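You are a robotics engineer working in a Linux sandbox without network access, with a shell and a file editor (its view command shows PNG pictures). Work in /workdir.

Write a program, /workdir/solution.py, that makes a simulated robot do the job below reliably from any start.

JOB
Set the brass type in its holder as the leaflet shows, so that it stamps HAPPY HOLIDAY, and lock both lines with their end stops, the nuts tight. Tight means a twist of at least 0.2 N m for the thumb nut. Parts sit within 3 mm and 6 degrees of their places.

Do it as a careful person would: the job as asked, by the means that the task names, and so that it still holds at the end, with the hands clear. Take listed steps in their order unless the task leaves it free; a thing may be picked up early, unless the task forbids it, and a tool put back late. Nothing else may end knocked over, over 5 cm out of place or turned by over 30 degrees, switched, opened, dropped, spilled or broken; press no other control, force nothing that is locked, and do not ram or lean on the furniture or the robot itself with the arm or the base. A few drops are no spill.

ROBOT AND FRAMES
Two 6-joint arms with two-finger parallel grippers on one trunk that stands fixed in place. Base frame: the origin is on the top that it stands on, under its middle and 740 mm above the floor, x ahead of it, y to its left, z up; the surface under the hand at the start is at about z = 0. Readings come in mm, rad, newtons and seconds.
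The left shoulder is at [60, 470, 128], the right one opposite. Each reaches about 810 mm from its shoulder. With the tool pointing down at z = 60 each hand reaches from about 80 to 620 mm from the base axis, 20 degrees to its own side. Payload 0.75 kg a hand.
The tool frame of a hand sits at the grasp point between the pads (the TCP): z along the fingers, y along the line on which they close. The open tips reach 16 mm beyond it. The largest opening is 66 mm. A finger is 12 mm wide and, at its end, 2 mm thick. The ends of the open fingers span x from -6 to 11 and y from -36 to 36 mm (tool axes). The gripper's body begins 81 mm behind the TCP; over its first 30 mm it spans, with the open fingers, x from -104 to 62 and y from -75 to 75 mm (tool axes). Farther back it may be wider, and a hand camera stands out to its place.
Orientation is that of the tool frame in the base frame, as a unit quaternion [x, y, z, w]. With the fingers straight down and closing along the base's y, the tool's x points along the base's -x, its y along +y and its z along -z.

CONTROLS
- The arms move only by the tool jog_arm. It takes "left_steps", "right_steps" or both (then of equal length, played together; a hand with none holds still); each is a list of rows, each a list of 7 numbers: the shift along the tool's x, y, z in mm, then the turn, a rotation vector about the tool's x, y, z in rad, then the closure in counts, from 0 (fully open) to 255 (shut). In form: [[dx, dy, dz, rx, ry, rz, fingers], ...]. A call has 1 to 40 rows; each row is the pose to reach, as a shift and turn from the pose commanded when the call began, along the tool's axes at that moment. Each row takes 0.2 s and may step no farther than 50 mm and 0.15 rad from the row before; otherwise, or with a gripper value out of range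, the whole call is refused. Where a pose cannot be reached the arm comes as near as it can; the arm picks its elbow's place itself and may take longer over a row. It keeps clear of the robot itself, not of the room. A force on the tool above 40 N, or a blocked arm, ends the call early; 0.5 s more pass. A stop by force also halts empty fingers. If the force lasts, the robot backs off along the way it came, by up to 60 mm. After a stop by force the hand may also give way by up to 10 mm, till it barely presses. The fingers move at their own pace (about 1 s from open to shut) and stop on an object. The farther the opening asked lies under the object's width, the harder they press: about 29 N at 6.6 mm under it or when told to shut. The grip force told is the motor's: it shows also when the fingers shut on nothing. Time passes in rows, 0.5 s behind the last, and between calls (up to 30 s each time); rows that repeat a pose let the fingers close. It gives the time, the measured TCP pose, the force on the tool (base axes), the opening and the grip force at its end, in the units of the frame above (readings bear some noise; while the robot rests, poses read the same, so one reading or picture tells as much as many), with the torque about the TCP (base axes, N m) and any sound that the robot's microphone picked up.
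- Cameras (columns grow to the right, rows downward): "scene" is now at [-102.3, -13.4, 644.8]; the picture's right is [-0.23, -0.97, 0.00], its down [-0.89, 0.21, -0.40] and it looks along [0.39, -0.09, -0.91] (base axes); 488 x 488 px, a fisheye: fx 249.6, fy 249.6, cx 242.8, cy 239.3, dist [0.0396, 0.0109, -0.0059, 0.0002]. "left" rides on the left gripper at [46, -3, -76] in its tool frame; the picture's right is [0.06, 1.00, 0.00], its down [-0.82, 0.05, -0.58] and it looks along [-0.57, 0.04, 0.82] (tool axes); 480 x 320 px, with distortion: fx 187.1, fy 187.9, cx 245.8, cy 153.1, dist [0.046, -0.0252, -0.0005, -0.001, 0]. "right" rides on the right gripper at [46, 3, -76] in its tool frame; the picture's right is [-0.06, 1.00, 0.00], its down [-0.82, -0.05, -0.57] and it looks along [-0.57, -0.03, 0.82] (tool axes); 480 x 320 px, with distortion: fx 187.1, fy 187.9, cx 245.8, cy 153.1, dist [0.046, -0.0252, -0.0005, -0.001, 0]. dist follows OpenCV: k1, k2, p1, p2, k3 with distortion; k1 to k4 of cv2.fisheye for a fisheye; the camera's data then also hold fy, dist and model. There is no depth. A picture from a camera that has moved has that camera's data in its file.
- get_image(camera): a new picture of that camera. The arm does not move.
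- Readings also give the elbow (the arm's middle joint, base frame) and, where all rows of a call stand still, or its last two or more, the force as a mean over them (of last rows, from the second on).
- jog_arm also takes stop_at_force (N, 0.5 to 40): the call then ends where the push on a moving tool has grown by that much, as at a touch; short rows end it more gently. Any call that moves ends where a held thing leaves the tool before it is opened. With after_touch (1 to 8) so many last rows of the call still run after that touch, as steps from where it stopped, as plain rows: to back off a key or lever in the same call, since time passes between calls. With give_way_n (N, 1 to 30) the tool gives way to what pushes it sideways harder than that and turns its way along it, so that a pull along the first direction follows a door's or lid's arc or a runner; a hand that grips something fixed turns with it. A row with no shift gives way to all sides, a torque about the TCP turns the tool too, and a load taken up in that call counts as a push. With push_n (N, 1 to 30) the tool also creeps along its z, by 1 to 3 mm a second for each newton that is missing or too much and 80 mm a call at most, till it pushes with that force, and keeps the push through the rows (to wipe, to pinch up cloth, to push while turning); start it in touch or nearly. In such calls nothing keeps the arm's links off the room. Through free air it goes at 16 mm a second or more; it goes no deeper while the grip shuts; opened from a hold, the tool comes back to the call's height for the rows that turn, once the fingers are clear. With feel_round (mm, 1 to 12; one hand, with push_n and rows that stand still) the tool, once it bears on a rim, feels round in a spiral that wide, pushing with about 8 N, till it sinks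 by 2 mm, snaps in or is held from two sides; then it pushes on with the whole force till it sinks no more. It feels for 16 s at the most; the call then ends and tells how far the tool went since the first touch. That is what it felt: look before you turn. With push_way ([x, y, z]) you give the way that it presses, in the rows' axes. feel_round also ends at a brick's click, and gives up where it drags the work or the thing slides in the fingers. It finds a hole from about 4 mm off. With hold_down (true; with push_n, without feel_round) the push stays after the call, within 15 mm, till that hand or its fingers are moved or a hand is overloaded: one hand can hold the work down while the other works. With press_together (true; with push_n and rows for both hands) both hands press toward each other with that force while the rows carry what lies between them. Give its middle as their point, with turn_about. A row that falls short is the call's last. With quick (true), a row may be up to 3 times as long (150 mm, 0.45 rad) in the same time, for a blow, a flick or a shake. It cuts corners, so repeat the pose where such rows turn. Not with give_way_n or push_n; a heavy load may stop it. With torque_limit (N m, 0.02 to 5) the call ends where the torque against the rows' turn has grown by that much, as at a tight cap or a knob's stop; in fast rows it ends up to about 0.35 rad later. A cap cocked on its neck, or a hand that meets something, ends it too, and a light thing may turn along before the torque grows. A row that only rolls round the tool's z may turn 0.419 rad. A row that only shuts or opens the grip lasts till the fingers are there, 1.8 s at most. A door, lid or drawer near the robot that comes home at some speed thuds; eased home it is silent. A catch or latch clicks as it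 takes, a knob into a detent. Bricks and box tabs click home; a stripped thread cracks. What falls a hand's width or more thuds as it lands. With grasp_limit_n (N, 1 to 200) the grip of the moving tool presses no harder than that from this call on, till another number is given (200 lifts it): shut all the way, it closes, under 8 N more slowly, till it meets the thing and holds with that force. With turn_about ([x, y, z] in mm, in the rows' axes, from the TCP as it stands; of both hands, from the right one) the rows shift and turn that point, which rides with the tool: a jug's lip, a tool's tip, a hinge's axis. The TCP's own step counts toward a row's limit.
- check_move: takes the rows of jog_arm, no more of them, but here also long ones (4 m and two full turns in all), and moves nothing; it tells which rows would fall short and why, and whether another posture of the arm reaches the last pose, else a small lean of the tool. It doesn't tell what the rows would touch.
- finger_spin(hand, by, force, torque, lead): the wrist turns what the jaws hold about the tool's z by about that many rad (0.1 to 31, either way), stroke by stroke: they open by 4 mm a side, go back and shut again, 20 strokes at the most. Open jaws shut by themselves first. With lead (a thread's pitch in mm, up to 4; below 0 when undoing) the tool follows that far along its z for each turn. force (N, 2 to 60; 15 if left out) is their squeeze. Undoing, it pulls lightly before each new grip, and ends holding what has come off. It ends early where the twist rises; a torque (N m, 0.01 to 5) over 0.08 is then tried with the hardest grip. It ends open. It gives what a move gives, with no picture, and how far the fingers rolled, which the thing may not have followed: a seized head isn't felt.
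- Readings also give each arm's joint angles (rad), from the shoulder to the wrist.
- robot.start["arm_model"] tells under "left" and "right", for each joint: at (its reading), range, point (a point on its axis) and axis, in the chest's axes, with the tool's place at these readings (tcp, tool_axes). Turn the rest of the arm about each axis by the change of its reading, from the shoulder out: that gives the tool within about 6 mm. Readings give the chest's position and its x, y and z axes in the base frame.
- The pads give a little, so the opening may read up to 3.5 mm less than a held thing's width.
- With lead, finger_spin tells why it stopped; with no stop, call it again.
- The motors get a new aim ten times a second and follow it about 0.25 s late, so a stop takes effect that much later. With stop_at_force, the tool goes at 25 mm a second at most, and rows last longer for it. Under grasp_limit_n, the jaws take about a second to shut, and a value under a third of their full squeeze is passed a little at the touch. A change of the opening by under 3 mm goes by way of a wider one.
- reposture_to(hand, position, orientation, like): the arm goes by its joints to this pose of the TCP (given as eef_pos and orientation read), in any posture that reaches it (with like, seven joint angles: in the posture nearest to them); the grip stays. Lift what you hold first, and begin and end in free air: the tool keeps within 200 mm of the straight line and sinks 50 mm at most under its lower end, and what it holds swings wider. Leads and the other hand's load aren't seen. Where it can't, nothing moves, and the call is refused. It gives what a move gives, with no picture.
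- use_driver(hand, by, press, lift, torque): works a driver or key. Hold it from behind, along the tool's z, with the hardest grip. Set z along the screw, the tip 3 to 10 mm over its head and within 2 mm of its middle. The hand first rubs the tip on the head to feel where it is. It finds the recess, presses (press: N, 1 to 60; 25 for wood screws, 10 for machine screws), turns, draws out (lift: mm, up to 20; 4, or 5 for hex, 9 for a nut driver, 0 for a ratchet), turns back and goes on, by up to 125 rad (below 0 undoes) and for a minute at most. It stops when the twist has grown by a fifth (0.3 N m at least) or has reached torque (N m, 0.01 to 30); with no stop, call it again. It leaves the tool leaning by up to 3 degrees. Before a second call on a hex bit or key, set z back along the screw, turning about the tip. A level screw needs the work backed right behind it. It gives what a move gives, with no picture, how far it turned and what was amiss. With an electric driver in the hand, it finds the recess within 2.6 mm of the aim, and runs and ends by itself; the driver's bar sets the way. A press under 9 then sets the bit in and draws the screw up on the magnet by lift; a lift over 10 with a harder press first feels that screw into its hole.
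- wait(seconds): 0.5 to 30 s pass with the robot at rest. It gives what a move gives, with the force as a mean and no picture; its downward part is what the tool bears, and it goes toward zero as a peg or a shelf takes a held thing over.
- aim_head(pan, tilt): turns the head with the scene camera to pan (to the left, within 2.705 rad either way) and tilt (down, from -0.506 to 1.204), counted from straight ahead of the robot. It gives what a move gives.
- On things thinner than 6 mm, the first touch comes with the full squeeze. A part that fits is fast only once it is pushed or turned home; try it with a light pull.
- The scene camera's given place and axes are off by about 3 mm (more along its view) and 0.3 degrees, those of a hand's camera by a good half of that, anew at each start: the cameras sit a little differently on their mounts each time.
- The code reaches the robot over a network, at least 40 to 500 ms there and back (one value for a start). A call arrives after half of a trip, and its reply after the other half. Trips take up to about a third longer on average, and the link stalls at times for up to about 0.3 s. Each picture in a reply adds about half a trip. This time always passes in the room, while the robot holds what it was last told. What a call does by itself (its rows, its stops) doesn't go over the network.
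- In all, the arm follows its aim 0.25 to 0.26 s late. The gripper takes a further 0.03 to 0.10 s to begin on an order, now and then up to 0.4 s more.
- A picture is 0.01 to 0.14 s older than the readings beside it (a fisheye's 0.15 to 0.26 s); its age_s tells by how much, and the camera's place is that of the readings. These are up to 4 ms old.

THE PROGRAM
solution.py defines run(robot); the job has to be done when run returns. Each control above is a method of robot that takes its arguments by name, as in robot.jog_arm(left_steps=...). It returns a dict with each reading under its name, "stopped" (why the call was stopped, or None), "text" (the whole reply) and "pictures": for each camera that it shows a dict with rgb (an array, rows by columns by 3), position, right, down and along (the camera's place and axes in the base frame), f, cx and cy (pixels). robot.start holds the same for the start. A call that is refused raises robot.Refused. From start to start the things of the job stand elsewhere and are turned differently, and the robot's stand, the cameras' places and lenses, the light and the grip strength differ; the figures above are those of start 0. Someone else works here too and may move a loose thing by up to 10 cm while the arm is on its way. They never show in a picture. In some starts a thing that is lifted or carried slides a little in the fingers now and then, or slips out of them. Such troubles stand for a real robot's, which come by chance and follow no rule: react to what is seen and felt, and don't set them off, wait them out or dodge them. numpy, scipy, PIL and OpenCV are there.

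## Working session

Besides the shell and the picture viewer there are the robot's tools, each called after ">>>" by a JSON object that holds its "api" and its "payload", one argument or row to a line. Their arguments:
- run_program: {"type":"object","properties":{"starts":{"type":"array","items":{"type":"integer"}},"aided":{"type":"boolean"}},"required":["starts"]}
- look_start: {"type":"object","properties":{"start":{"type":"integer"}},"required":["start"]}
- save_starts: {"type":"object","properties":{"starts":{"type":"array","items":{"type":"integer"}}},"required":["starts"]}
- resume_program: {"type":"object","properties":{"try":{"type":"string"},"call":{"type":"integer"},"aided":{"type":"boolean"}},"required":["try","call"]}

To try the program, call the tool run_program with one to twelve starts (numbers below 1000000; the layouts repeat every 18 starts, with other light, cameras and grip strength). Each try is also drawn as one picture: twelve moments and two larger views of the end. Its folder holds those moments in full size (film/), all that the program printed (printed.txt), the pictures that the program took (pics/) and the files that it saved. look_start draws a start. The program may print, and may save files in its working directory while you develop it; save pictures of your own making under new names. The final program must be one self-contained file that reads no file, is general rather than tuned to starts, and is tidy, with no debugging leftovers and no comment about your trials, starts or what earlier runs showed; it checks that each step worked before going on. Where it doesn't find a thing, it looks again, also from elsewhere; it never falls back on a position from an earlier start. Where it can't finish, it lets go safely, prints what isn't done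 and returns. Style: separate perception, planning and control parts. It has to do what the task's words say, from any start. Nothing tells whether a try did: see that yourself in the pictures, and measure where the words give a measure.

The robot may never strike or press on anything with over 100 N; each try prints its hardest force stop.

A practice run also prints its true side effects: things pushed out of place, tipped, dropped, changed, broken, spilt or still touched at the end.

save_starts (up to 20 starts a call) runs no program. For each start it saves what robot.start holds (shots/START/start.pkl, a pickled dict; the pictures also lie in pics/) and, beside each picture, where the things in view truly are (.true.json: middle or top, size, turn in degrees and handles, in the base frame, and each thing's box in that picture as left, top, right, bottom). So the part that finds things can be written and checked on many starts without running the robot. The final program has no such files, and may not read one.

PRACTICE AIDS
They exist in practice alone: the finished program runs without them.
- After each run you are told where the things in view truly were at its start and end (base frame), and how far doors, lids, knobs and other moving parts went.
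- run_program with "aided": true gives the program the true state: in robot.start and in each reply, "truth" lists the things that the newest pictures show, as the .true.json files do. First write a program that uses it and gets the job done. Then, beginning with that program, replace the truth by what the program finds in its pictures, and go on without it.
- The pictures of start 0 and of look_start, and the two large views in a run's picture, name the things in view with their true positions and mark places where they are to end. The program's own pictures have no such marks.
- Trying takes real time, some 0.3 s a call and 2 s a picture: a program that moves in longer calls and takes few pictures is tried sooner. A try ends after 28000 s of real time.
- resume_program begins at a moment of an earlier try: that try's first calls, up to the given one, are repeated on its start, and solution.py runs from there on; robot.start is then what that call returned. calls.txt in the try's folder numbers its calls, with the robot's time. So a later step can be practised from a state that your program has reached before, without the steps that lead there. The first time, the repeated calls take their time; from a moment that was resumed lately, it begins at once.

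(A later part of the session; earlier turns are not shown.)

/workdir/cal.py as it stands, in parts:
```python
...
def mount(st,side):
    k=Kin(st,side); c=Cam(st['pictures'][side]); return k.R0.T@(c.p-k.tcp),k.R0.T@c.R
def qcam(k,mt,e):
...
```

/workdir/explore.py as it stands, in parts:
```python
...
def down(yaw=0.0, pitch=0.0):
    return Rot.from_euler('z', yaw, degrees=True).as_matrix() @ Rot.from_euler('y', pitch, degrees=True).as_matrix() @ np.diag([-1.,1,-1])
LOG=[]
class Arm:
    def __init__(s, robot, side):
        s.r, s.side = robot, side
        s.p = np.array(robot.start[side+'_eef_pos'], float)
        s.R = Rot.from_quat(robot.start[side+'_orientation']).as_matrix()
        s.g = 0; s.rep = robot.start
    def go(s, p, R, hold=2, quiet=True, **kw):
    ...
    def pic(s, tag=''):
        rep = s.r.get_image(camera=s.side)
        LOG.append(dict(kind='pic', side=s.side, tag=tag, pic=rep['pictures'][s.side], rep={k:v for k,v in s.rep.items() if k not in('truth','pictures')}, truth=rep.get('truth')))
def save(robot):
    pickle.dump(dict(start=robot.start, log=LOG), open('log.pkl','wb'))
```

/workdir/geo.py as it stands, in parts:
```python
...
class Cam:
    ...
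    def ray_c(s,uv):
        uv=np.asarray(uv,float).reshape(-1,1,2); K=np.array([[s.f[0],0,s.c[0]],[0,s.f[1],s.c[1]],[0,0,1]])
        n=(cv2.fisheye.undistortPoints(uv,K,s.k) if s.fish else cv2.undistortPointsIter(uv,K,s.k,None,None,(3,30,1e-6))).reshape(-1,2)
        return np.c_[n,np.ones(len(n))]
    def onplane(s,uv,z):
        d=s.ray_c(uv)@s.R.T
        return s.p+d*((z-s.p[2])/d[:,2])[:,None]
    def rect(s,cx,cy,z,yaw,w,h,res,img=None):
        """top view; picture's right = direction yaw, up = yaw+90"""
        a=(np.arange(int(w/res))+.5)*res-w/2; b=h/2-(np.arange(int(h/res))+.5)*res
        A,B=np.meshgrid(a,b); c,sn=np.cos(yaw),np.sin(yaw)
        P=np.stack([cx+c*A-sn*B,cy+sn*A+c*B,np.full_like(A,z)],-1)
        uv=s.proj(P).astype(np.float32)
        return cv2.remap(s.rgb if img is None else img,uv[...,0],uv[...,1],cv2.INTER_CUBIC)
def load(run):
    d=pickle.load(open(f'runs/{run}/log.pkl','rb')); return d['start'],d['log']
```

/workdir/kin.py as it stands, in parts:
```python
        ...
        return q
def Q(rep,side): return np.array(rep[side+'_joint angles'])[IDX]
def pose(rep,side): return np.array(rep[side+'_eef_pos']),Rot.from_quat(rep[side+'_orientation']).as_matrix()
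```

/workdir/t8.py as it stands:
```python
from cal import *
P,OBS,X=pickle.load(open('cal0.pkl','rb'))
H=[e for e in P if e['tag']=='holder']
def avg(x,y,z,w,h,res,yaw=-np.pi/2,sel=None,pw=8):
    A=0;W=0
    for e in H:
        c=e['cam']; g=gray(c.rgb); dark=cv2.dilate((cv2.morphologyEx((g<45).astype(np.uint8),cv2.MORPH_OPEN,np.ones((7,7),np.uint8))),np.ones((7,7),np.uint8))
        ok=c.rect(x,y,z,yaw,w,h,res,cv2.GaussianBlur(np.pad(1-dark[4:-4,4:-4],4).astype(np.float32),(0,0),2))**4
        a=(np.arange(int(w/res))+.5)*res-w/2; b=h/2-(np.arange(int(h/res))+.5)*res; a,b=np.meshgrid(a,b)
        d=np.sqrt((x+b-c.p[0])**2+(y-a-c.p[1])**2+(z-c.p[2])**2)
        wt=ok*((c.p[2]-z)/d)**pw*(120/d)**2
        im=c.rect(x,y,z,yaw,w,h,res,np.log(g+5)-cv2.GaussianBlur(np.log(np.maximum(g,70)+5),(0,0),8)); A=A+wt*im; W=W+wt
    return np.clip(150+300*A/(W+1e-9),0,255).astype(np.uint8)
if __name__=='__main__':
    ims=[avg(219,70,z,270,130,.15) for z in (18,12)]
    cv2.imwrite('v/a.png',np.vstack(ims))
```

View /workdir/v/a.png

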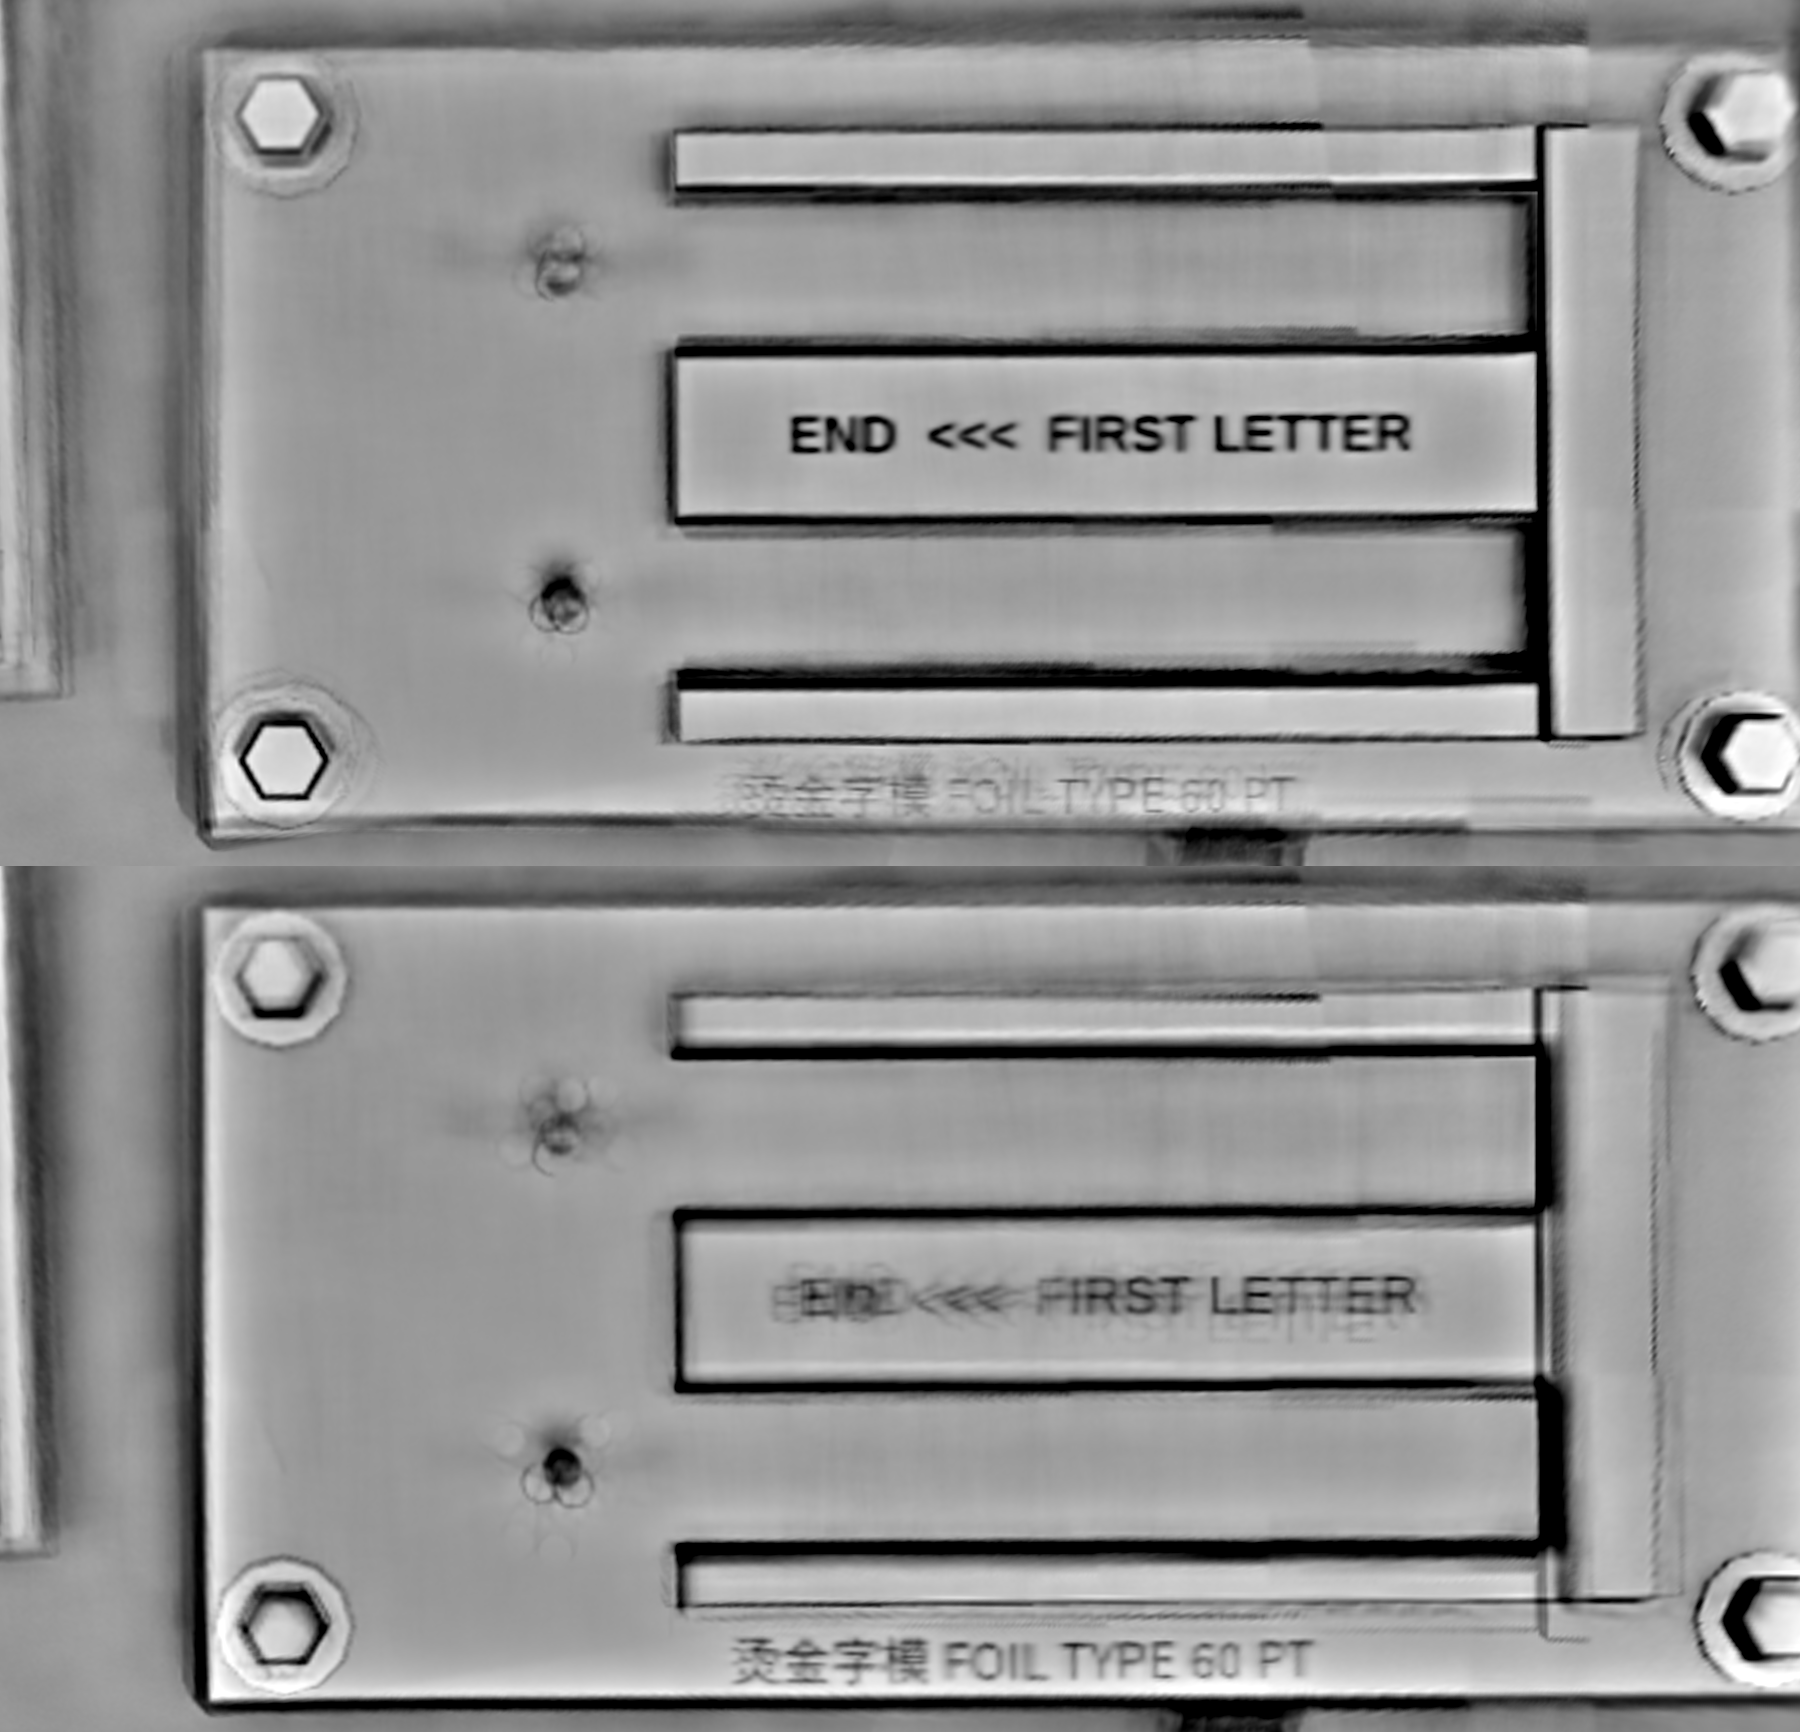

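```bash
cd /workdir
cat > t9.py <<'EOF'
from cal import *
P,OBS,X=pickle.load(open('cal0.pkl','rb'))
a=[e['pic']['rgb'][::-1,::-1] for e in P if e['tag'] in('g130','g160','g255')]
a=[cv2.resize(np.clip((i[40:260,120:360]/255.)**.6*255,0,255).astype(np.uint8),None,fx=2.6,fy=2.6,interpolation=cv2.INTER_CUBIC) for i in a]
ims=[]
for s in (0,13,16,3,9,4):
    st=pickle.load(open(f'shots/{s}/start.pkl','rb')); c=Cam(st['pictures']['scene'])
    im=c.rect(280,60,5,-np.pi/2,1248,900,2.)
    for x in range(-100,800,100): cv2.line(im,(0,int((730-x)/2)),(8,int((730-x)/2)),(255,0,0)); cv2.putText(im,str(x),(10,int((730-x)/2)+4),0,.35,(255,255,0))
    for y in range(-500,700,100): cv2.putText(im,str(y),(int((684-y)/2)-10,445),0,.35,(255,255,0))
    cv2.circle(im,(342,365),2,(255,0,0),-1)
    ims.append(im)
cv2.imwrite('v/a.png',np.vstack([np.hstack(a),np.hstack(ims[:3]),np.hstack(ims[3:])])[...,::-1])
EOF
python3 t9.py
```

```text
(no output)
```

View /workdir/v/a.png

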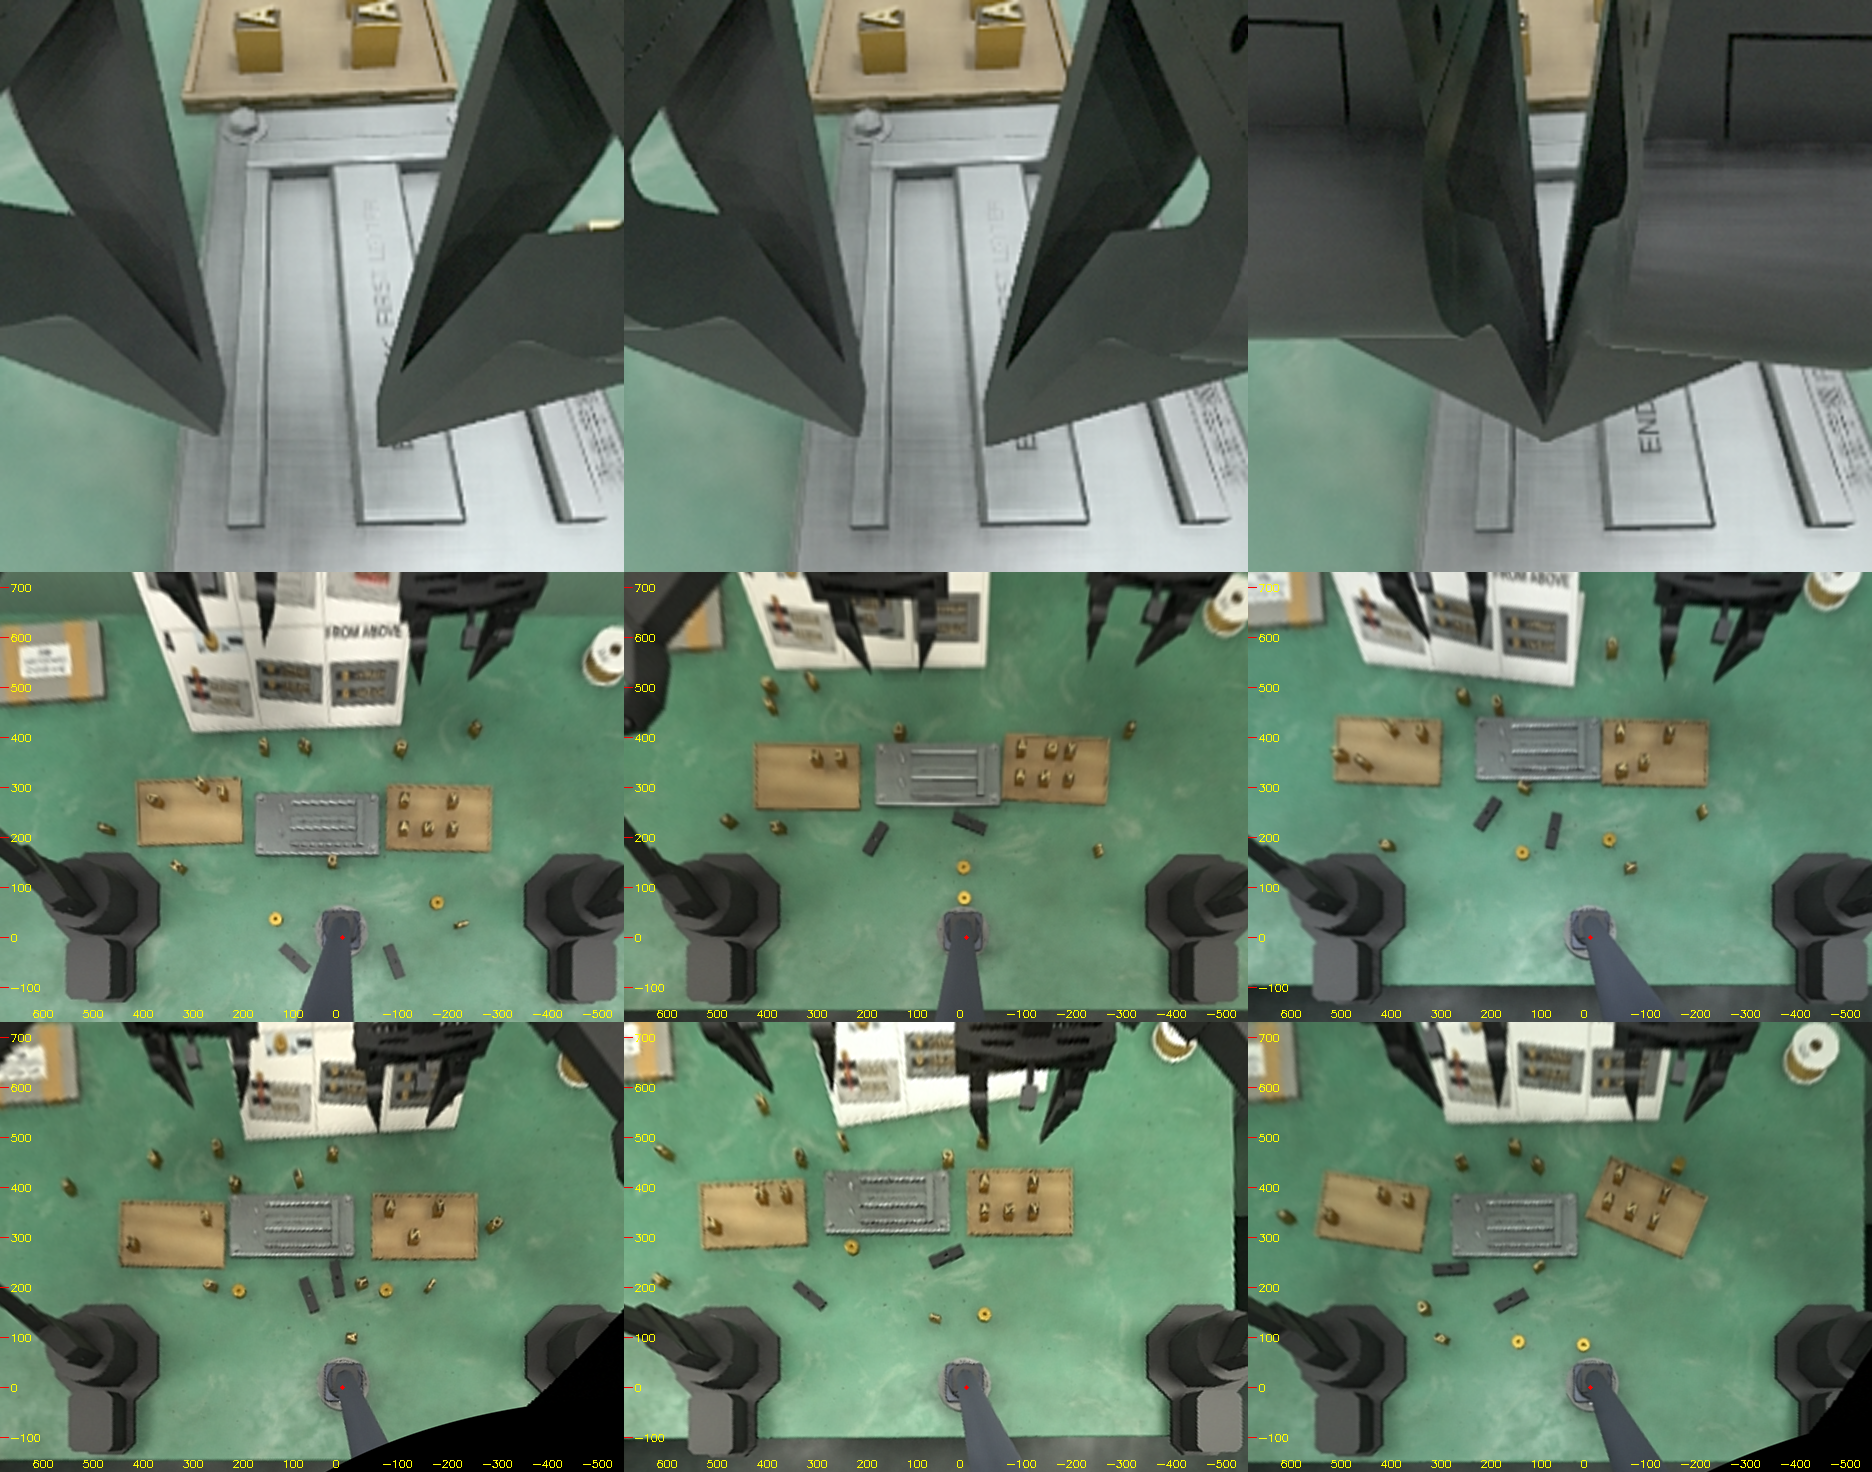

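```bash
cd /workdir; cat > solution.py <<'EOF'
import sys; sys.path.insert(0,'/workdir')
from explore import *
np.set_printoptions(suppress=True,linewidth=190,precision=1,sign=' ',floatmode='fixed')
def run(robot):
    L, R = Arm(robot,'left'), Arm(robot,'right')
    def repo(A,p,D,**kw):
        t0=A.rep['time_s']
        A.rep=robot.reposture_to(hand=A.side,position=[float(x) for x in p],orientation=[float(x) for x in Rot.from_matrix(D).as_quat()],**kw)
        A.p=np.array(p,float); A.R=D
        print('repo',A.side,np.array(A.rep[A.side+'_eef_pos'])-p,A.rep['time_s'],A.rep[A.side+'_joint angles'],A.rep['text'][:150].split('time_s')[0])
    repo(L,L.p,down(0),like=robot.start['left_joint angles'])
    repo(R,R.p,down(0),like=robot.start['right_joint angles'])
    repo(R,[150,-650,250],down(-60)); repo(L,[150,650,250],down(60))
    robot.aim_head(pan=0,tilt=1.0); LOG.append(dict(kind='scene',pic=robot.get_image(camera='scene')['pictures']['scene']))
    repo(L,[250,300,150],down(-60))
    def chk(A,p,D):
        d=A.R.T@(np.array(p,float)-A.p); w=Rot.from_matrix(A.R.T@D).as_rotvec()
        r=robot.check_move(**{A.side+'_steps':[[*map(float,d),*map(float,w),0]]}); print('check',p,{k:v for k,v in r.items() if k not in('pictures','truth')})
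    chk(L,[250,200,30],down(-60)); chk(L,[75,0,20],down(-60)); chk(L,[600,-100,20],down(-60))
    T=robot.start['truth']
    for t in T:
        if t['name']=='end stop':
            x,y=t['centre'][:2]; yaw=(t['yaw']+150)%180-150
            c,s=np.cos(np.radians(yaw)),np.sin(np.radians(yaw))
            if y<100: continue
            for z,b in((130,0),(55,15),(35,0)):
                L.go([x+b*c,y+b*s,z],down(yaw),hold=3); L.pic('stop')
            L.go([x,y,120],down(-60))
    for p,yaw in(([150,330,110],-30),([120,150,70],-70),([330,400,130],0),([380,220,130],-60),([330,120,100],-90),([330,150,110],0)):
        L.go(p,down(yaw),hold=3); L.pic('view')
    L.go([250,400,200],down(0))
    repo(R,[300,-200,150],down(30))
    o=[t for t in T if t['name'].endswith(' o')][0]['centre']
    for yaw,pitch,z in((30,0,110),(65,0,60),(155,0,60),(-25,0,60),(-25,-30,70),(-25,25,70)):
        R.go([o[0],o[1],z],down(yaw,pitch),hold=3) if abs(yaw-np.degrees(np.arctan2(-R.R[1,0],-R.R[0,0])))<170 else (R.go([o[0],o[1],z],down(65)),R.go([o[0],o[1],z],down(yaw,pitch),hold=3))
        R.pic('o')
    for p,yaw in(([330,-100,130],30),([300,30,110],70)):
        R.go(p,down(yaw),hold=3); R.pic('view')
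    save(robot)
EOF
python3 -c "
from geo import *
c=Cam(pickle.load(open('shots/0/start.pkl','rb'))['pictures']['scene'])
br,bl=c.onplane([[237.7,169.2],[116.5,199]],0); print(br,bl,np.linalg.norm(br-bl))
e=(br-bl)/np.linalg.norm(br-bl); d=c.ray_c([[223.7,77]])[0]@c.R.T; t=((br-c.p)@e)/(d@e); top=c.p+t*d; print(top,top-br,np.linalg.norm(top-br))
"
```

```text
[ 426.48185381 -119.03395987    0.        ] [414.26710993 299.62211189   0.        ] 418.83422304696853
[ 576.98200341 -114.64295517  257.73480435] [150.5001496    4.39100471 257.73480435] 298.4908798052409
```

>>> {"api": "run_program", "payload": {
  "starts": [4,9],
  "aided": true
}}

```text
start 4: the program ran to its end; ended at 89 s after 55 calls; force stops 0; side effects: none; picture: runs/006_start4/film.png
truly, at the start (base frame, mm): brass star type middle [434.0, 103.0, 12.0], turned 145.0 degrees; brass type letter h middle [372.0, 403.0, 17.0], turned -99.0 degrees; brass type letter a middle [359.0, -34.0, 17.0], turned -113.0 degrees; brass type letter p middle [94.0, 293.0, 12.0], turned 157.0 degrees; brass type letter p middle [470.0, 148.0, 12.0], turned 168.0 degrees; brass type letter y middle [322.0, -122.0, 17.0], turned -113.0 degrees; brass star type middle [333.0, 597.0, 12.0], turned 6.0 degrees; brass type letter h middle [331.0, 507.0, 17.0], turned -99.0 degrees; brass type letter o middle [436.0, -173.0, 9.0], turned 155.0 degrees; brass type letter l middle [439.0, 253.0, 12.0], turned 18.0 degrees; brass type letter i middle [235.0, 102.0, 12.0], turned -144.0 degrees; brass type letter d middle [154.0, 326.0, 12.0], turned 95.0 degrees; brass type letter a middle [411.0, -55.0, 17.0], turned -113.0 degrees; brass type letter y middle [373.0, -144.0, 17.0],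 turned -113.0 degrees; end stop middle [234.0, 278.0, 5.0], turned -87.0 degrees; end stop middle [172.0, 158.0, 5.0], turned -63.0 degrees
truly, at the end (base frame, mm): brass star type middle [434.0, 103.0, 12.0], turned 145.0 degrees; brass type letter h middle [372.0, 403.0, 17.0], turned -99.0 degrees; brass type letter a middle [359.0, -34.0, 17.0], turned -113.0 degrees; brass type letter p middle [94.0, 293.0, 12.0], turned 157.0 degrees; brass type letter p middle [470.0, 148.0, 12.0], turned 168.0 degrees; brass type letter y middle [322.0, -122.0, 17.0], turned -113.0 degrees; brass star type middle [333.0, 597.0, 12.0], turned 6.0 degrees; brass type letter h middle [331.0, 507.0, 17.0], turned -99.0 degrees; brass type letter o middle [436.0, -173.0, 9.0], turned 155.0 degrees; brass type letter l middle [439.0, 253.0, 12.0], turned 18.0 degrees; brass type letter i middle [235.0, 102.0, 12.0], turned -144.0 degrees; brass type letter d middle [154.0, 326.0, 12.0], turned 95.0 degrees; brass type letter a middle [411.0, -55.0, 17.0], turned -113.0 degrees; brass type letter y middle [373.0, -144.0, 17.0], turned -113.0 degrees; end stop middle [234.0, 278.0, 5.0], turned -87.0 degrees; end stop middle [172.0, 158.0, 5.0], turned -63.0 degrees
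repo left [ 0.8 -0.9 -5.2] 0.9 [0.878, 0.148, 0.0, 1.234, 0.0, 1.775, 0.874] 
repo right [ 0.2  0.4 -9.4] 1.9 [0.942, 0.476, 0.0, 0.958, 0.002, 1.73, 0.937] 
repo right [ 0.9 -0.6 -2.5] 5.1 [-1.103, -0.506, 0.0, 1.984, -0.002, 1.679, -0.061] 
repo left [ 0.1  1.2 -2.2] 8.2 [-1.107, -0.506, 0.0, 1.983, -0.002, 1.681, -0.063] 
repo left [ 0.5  1.7 -0.7] 13.2 [0.724, -0.305, 0.0, 2.155, 0.0, 1.293, -0.314] 
check [250, 200, 30] {'stopped': None, 'text': 'every row is in reach', 'every row is in reach': ''}
check [75, 0, 20] {'stopped': None, 'text': "left hand would fall short: row 1 (row 1: the arm would meet the robot's body; short by 44.0 mm and 0.0 rad; no clear posture reaches the last pose from here)", 'left hand would fall short': "row 1 (row 1: the arm would meet the robot's body; short by 44.0 mm and 0.0 rad; no clear posture reaches the last pose from here)"}
check [600, -100, 20] {'stopped': None, 'text': 'left hand would fall short: row 1 (row 1: the arm is stretched; short by 204.0 mm and 0.0 rad; no clear posture reaches the last pose from here)', 'left hand would fall short': 'row 1 (row 1: the arm is stretched; short by 204.0 mm and 0.0 rad; no clear posture reaches the last pose from here)'}
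left cmd [ 172.0  158.0  120.0] err [ -1.8   7.3 -13.0] [ 2.0  0.9  0.1] None [0.3, 1.0, -4.7] 30.8
left cmd [ 330.0  150.0  110.0] err [ -2.0   1.2 -11.9] [ 1.4  1.1 -0.5] None [6.9, -8.5, -0.3] 51.1
repo right [-3.0 -4.3 -5.4] 57.7 [0.843, 0.04, 0.0, 1.805, -0.002, 1.319, 0.323] 
right cmd [ 436.0 -173.0   70.0] err [ -2.1  -2.3 -15.0] [-1.3  1.7  0.0] None [7.4, 8.3, -1.8] 78.5
right cmd [ 330.0 -100.0  130.0] err [  0.4   0.0 -14.5] [-1.4  1.4 -0.2] None [4.8, 7.6, 0.0] 85.3

start 9: the program ran to its end; ended at 75 s after 48 calls; force stops 0; side effects: none; picture: runs/006_start9/film.png
truly, at the start (base frame, mm): brass star type middle [487.0, -43.0, 12.0], turned 159.0 degrees; brass type letter h middle [377.0, 395.0, 17.0], turned -88.0 degrees; brass type letter a middle [342.0, -43.0, 17.0], turned -90.0 degrees; brass type letter p middle [212.0, 598.0, 12.0], turned -119.0 degrees; brass type letter p middle [562.0, 395.0, 12.0], turned -84.0 degrees; brass type letter y middle [342.0, -139.0, 17.0], turned -90.0 degrees; brass star type middle [468.0, 590.0, 12.0], turned -21.0 degrees; brass type letter h middle [317.0, 488.0, 17.0], turned -88.0 degrees; brass type letter o middle [451.0, 28.0, 12.0], turned 4.0 degrees; brass type letter l middle [487.0, 235.0, 12.0], turned 109.0 degrees; brass type letter i middle [135.0, 55.0, 12.0], turned 164.0 degrees; brass type letter d middle [454.0, 320.0, 12.0], turned 98.0 degrees; brass type letter a middle [398.0, -43.0, 17.0], turned -90.0 degrees; brass type letter y middle [398.0, -139.0, 17.0], turned -90.0 degrees; end stop middle [186.0, 306.0, 5.0], turned 50.0 degrees; end stop middle [263.0, 32.0, 5.0], turned -67.0 degrees
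truly, at the end (base frame, mm): brass star type middle [487.0, -43.0, 12.0], turned 159.0 degrees; brass type letter h middle [377.0, 395.0, 17.0], turned -88.0 degrees; brass type letter a middle [342.0, -43.0, 17.0], turned -90.0 degrees; brass type letter p middle [212.0, 598.0, 12.0], turned -119.0 degrees; brass type letter p middle [562.0, 395.0, 12.0], turned -84.0 degrees; brass type letter y middle [342.0, -139.0, 17.0], turned -90.0 degrees; brass star type middle [468.0, 590.0, 12.0], turned -21.0 degrees; brass type letter h middle [317.0, 488.0, 17.0], turned -88.0 degrees; brass type letter o middle [451.0, 28.0, 12.0], turned 4.0 degrees; brass type letter l middle [487.0, 235.0, 12.0], turned 109.0 degrees; brass type letter i middle [135.0, 55.0, 12.0], turned 164.0 degrees; brass type letter d middle [454.0, 320.0, 12.0], turned 98.0 degrees; brass type letter a middle [407.0, -43.0, 17.0], turned -78.0 degrees; brass type letter y middle [398.0, -139.0, 17.0], turned -90.0 degrees; end stop middle [186.0, 306.0, 5.0], turned 50.0 degrees; end stop middle [263.0, 32.0, 5.0], turned -67.0 degrees
repo left [ 0.9 -1.1 -4.8] 0.8 [0.866, 0.059, 0.0, 1.257, 0.0, 1.838, 0.862] 
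repo right [ 0.2  1.2 -7.0] 1.7 [1.075, 0.442, 0.0, 0.876, -0.002, 1.841, 1.072] 
repo right [ 1.3 -0.1 -2.1] 4.9 [-1.105, -0.506, 0.0, 1.981, 0.003, 1.682, -0.063] 
repo left [ 1.6  0.6 -2.1] 7.9 [-1.101, -0.508, 0.0, 1.983, -0.002, 1.679, -0.058] 
repo left [-0.7  1.5 -0.3] 12.3 [0.728, -0.305, 0.0, 2.155, -0.002, 1.299, -0.316] 
check [250, 200, 30] {'stopped': None, 'text': 'every row is in reach', 'every row is in reach': ''}
check [75, 0, 20] {'stopped': None, 'text': "left hand would fall short: row 1 (row 1: the arm would meet the robot's body; short by 44.0 mm and 0.0 rad; no clear posture reaches the last pose from here)", 'left hand would fall short': "row 1 (row 1: the arm would meet the robot's body; short by 44.0 mm and 0.0 rad; no clear posture reaches the last pose from here)"}
check [600, -100, 20] {'stopped': None, 'text': 'left hand would fall short: row 1 (row 1: the arm is stretched; short by 202.0 mm and 0.0 rad; no clear posture reaches the last pose from here)', 'left hand would fall short': 'row 1 (row 1: the arm is stretched; short by 202.0 mm and 0.0 rad; no clear posture reaches the last pose from here)'}
left cmd [ 330.0  150.0  110.0] err [ -1.5   0.5 -12.0] [ 1.1  1.1 -0.5] None [5.7, -8.5, -1.1] 41.3
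repo right [-3.0 -4.1 -5.8] 47.5 [0.841, 0.042, 0.0, 1.805, 0.002, 1.318, 0.316] 
right cmd [ 451.0   28.0  110.0] err [-31.4 -50.2  -2.7] [-0.8  0.8 -0.1] None [-4.5, -6.5, -0.4] 49.9
right cmd [ 451.0   28.0   60.0] err [-33.8 -49.8 -15.2] [-2.0  1.6 -0.4] None [12.1, 15.8, -0.7] 52.5
right cmd [ 451.0   28.0   60.0] err [-34.5 -50.7 -16.3] [-2.0  1.5 -0.1] None [3.5, 3.8, -2.4] 56.6
right cmd [ 451.0   28.0   60.0] err [-34.3 -49.5 -12.7] [-1.7  1.4  0.1] None [10.2, 14.1, 0.8] 60.6
right cmd [ 451.0   28.0   60.0] err [-34.3 -49.8 -12.9] [-1.7  1.2  0.4] None [10.6, 13.9, 0.4] 64.6
right cmd [ 451.0   28.0   70.0] err [-33.6 -49.5 -15.8] [-1.9  1.4  0.0] None [9.7, 16.8, -0.8] 67.0
right cmd [ 451.0   28.0   70.0] err [-32.5 -51.1  -3.2] [-5.5 -8.9 -0.3] None [-8.1, -8.0, -0.7] 69.2
right cmd [ 330.0 -100.0  130.0] err [-42.1 -44.6 -15.7] [-5.6 -8.4 -0.1] None [5.2, 8.0, -0.4] 72.3
right cmd [ 300.0   30.0  110.0] err [-39.5 -50.2 -26.5] [-5.4 -8.9  0.3] None [-3.5, -11.0, -0.8] 74.9
```

```bash
cd /workdir; ls runs; ls -l --time-style=full-iso runs/00[67]*/solution.py runs/00[67]*/log.pkl
```

```text
002_start4
003_start0
004_start0
005_start0
006_start4
006_start9
-rw-r--r-- 1 agent agent 11693487 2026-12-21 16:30:08.301023610 +0000 runs/006_start4/log.pkl
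-rw-r--r-- 1 agent agent     2431 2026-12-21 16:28:30.908865139 +0000 runs/006_start4/solution.py
-rw-r--r-- 1 agent agent 10292294 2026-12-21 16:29:56.981023152 +0000 runs/006_start9/log.pkl
-rw-r--r-- 1 agent agent     2431 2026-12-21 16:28:30.907906985 +0000 runs/006_start9/solution.py
```

```bash
cd /workdir
python3 -c "
from geo import *
st,L=load('006_start4'); P=[e for e in L if e['kind']=='pic']
print([e['tag'] for e in P])
st,L9=load('006_start9'); P9=[e for e in L9 if e['kind']=='pic']
f=lambda e:cv2.resize(e['pic']['rgb'][::-1,::-1],None,fx=1.3,fy=1.3,interpolation=cv2.INTER_CUBIC)
ims=[f(e) for e in (P[0],P[1],P[2],P9[1],P[7],P[12],P[13],P[14],P[15],P[16],P[17])]
sc=[e for e in L if e['kind']=='scene'][0]['pic']['rgb']; ims.append(cv2.resize(sc[60:385],(624,416)))
cv2.imwrite('v/a.png',np.vstack([np.hstack(ims[i:i+3]) for i in range(0,12,3)])[...,::-1])
"
```

```text
['stop', 'stop', 'stop', 'stop', 'stop', 'stop', 'view', 'view', 'view', 'view', 'view', 'view', 'o', 'o', 'o', 'o', 'o', 'o', 'view', 'view']
```

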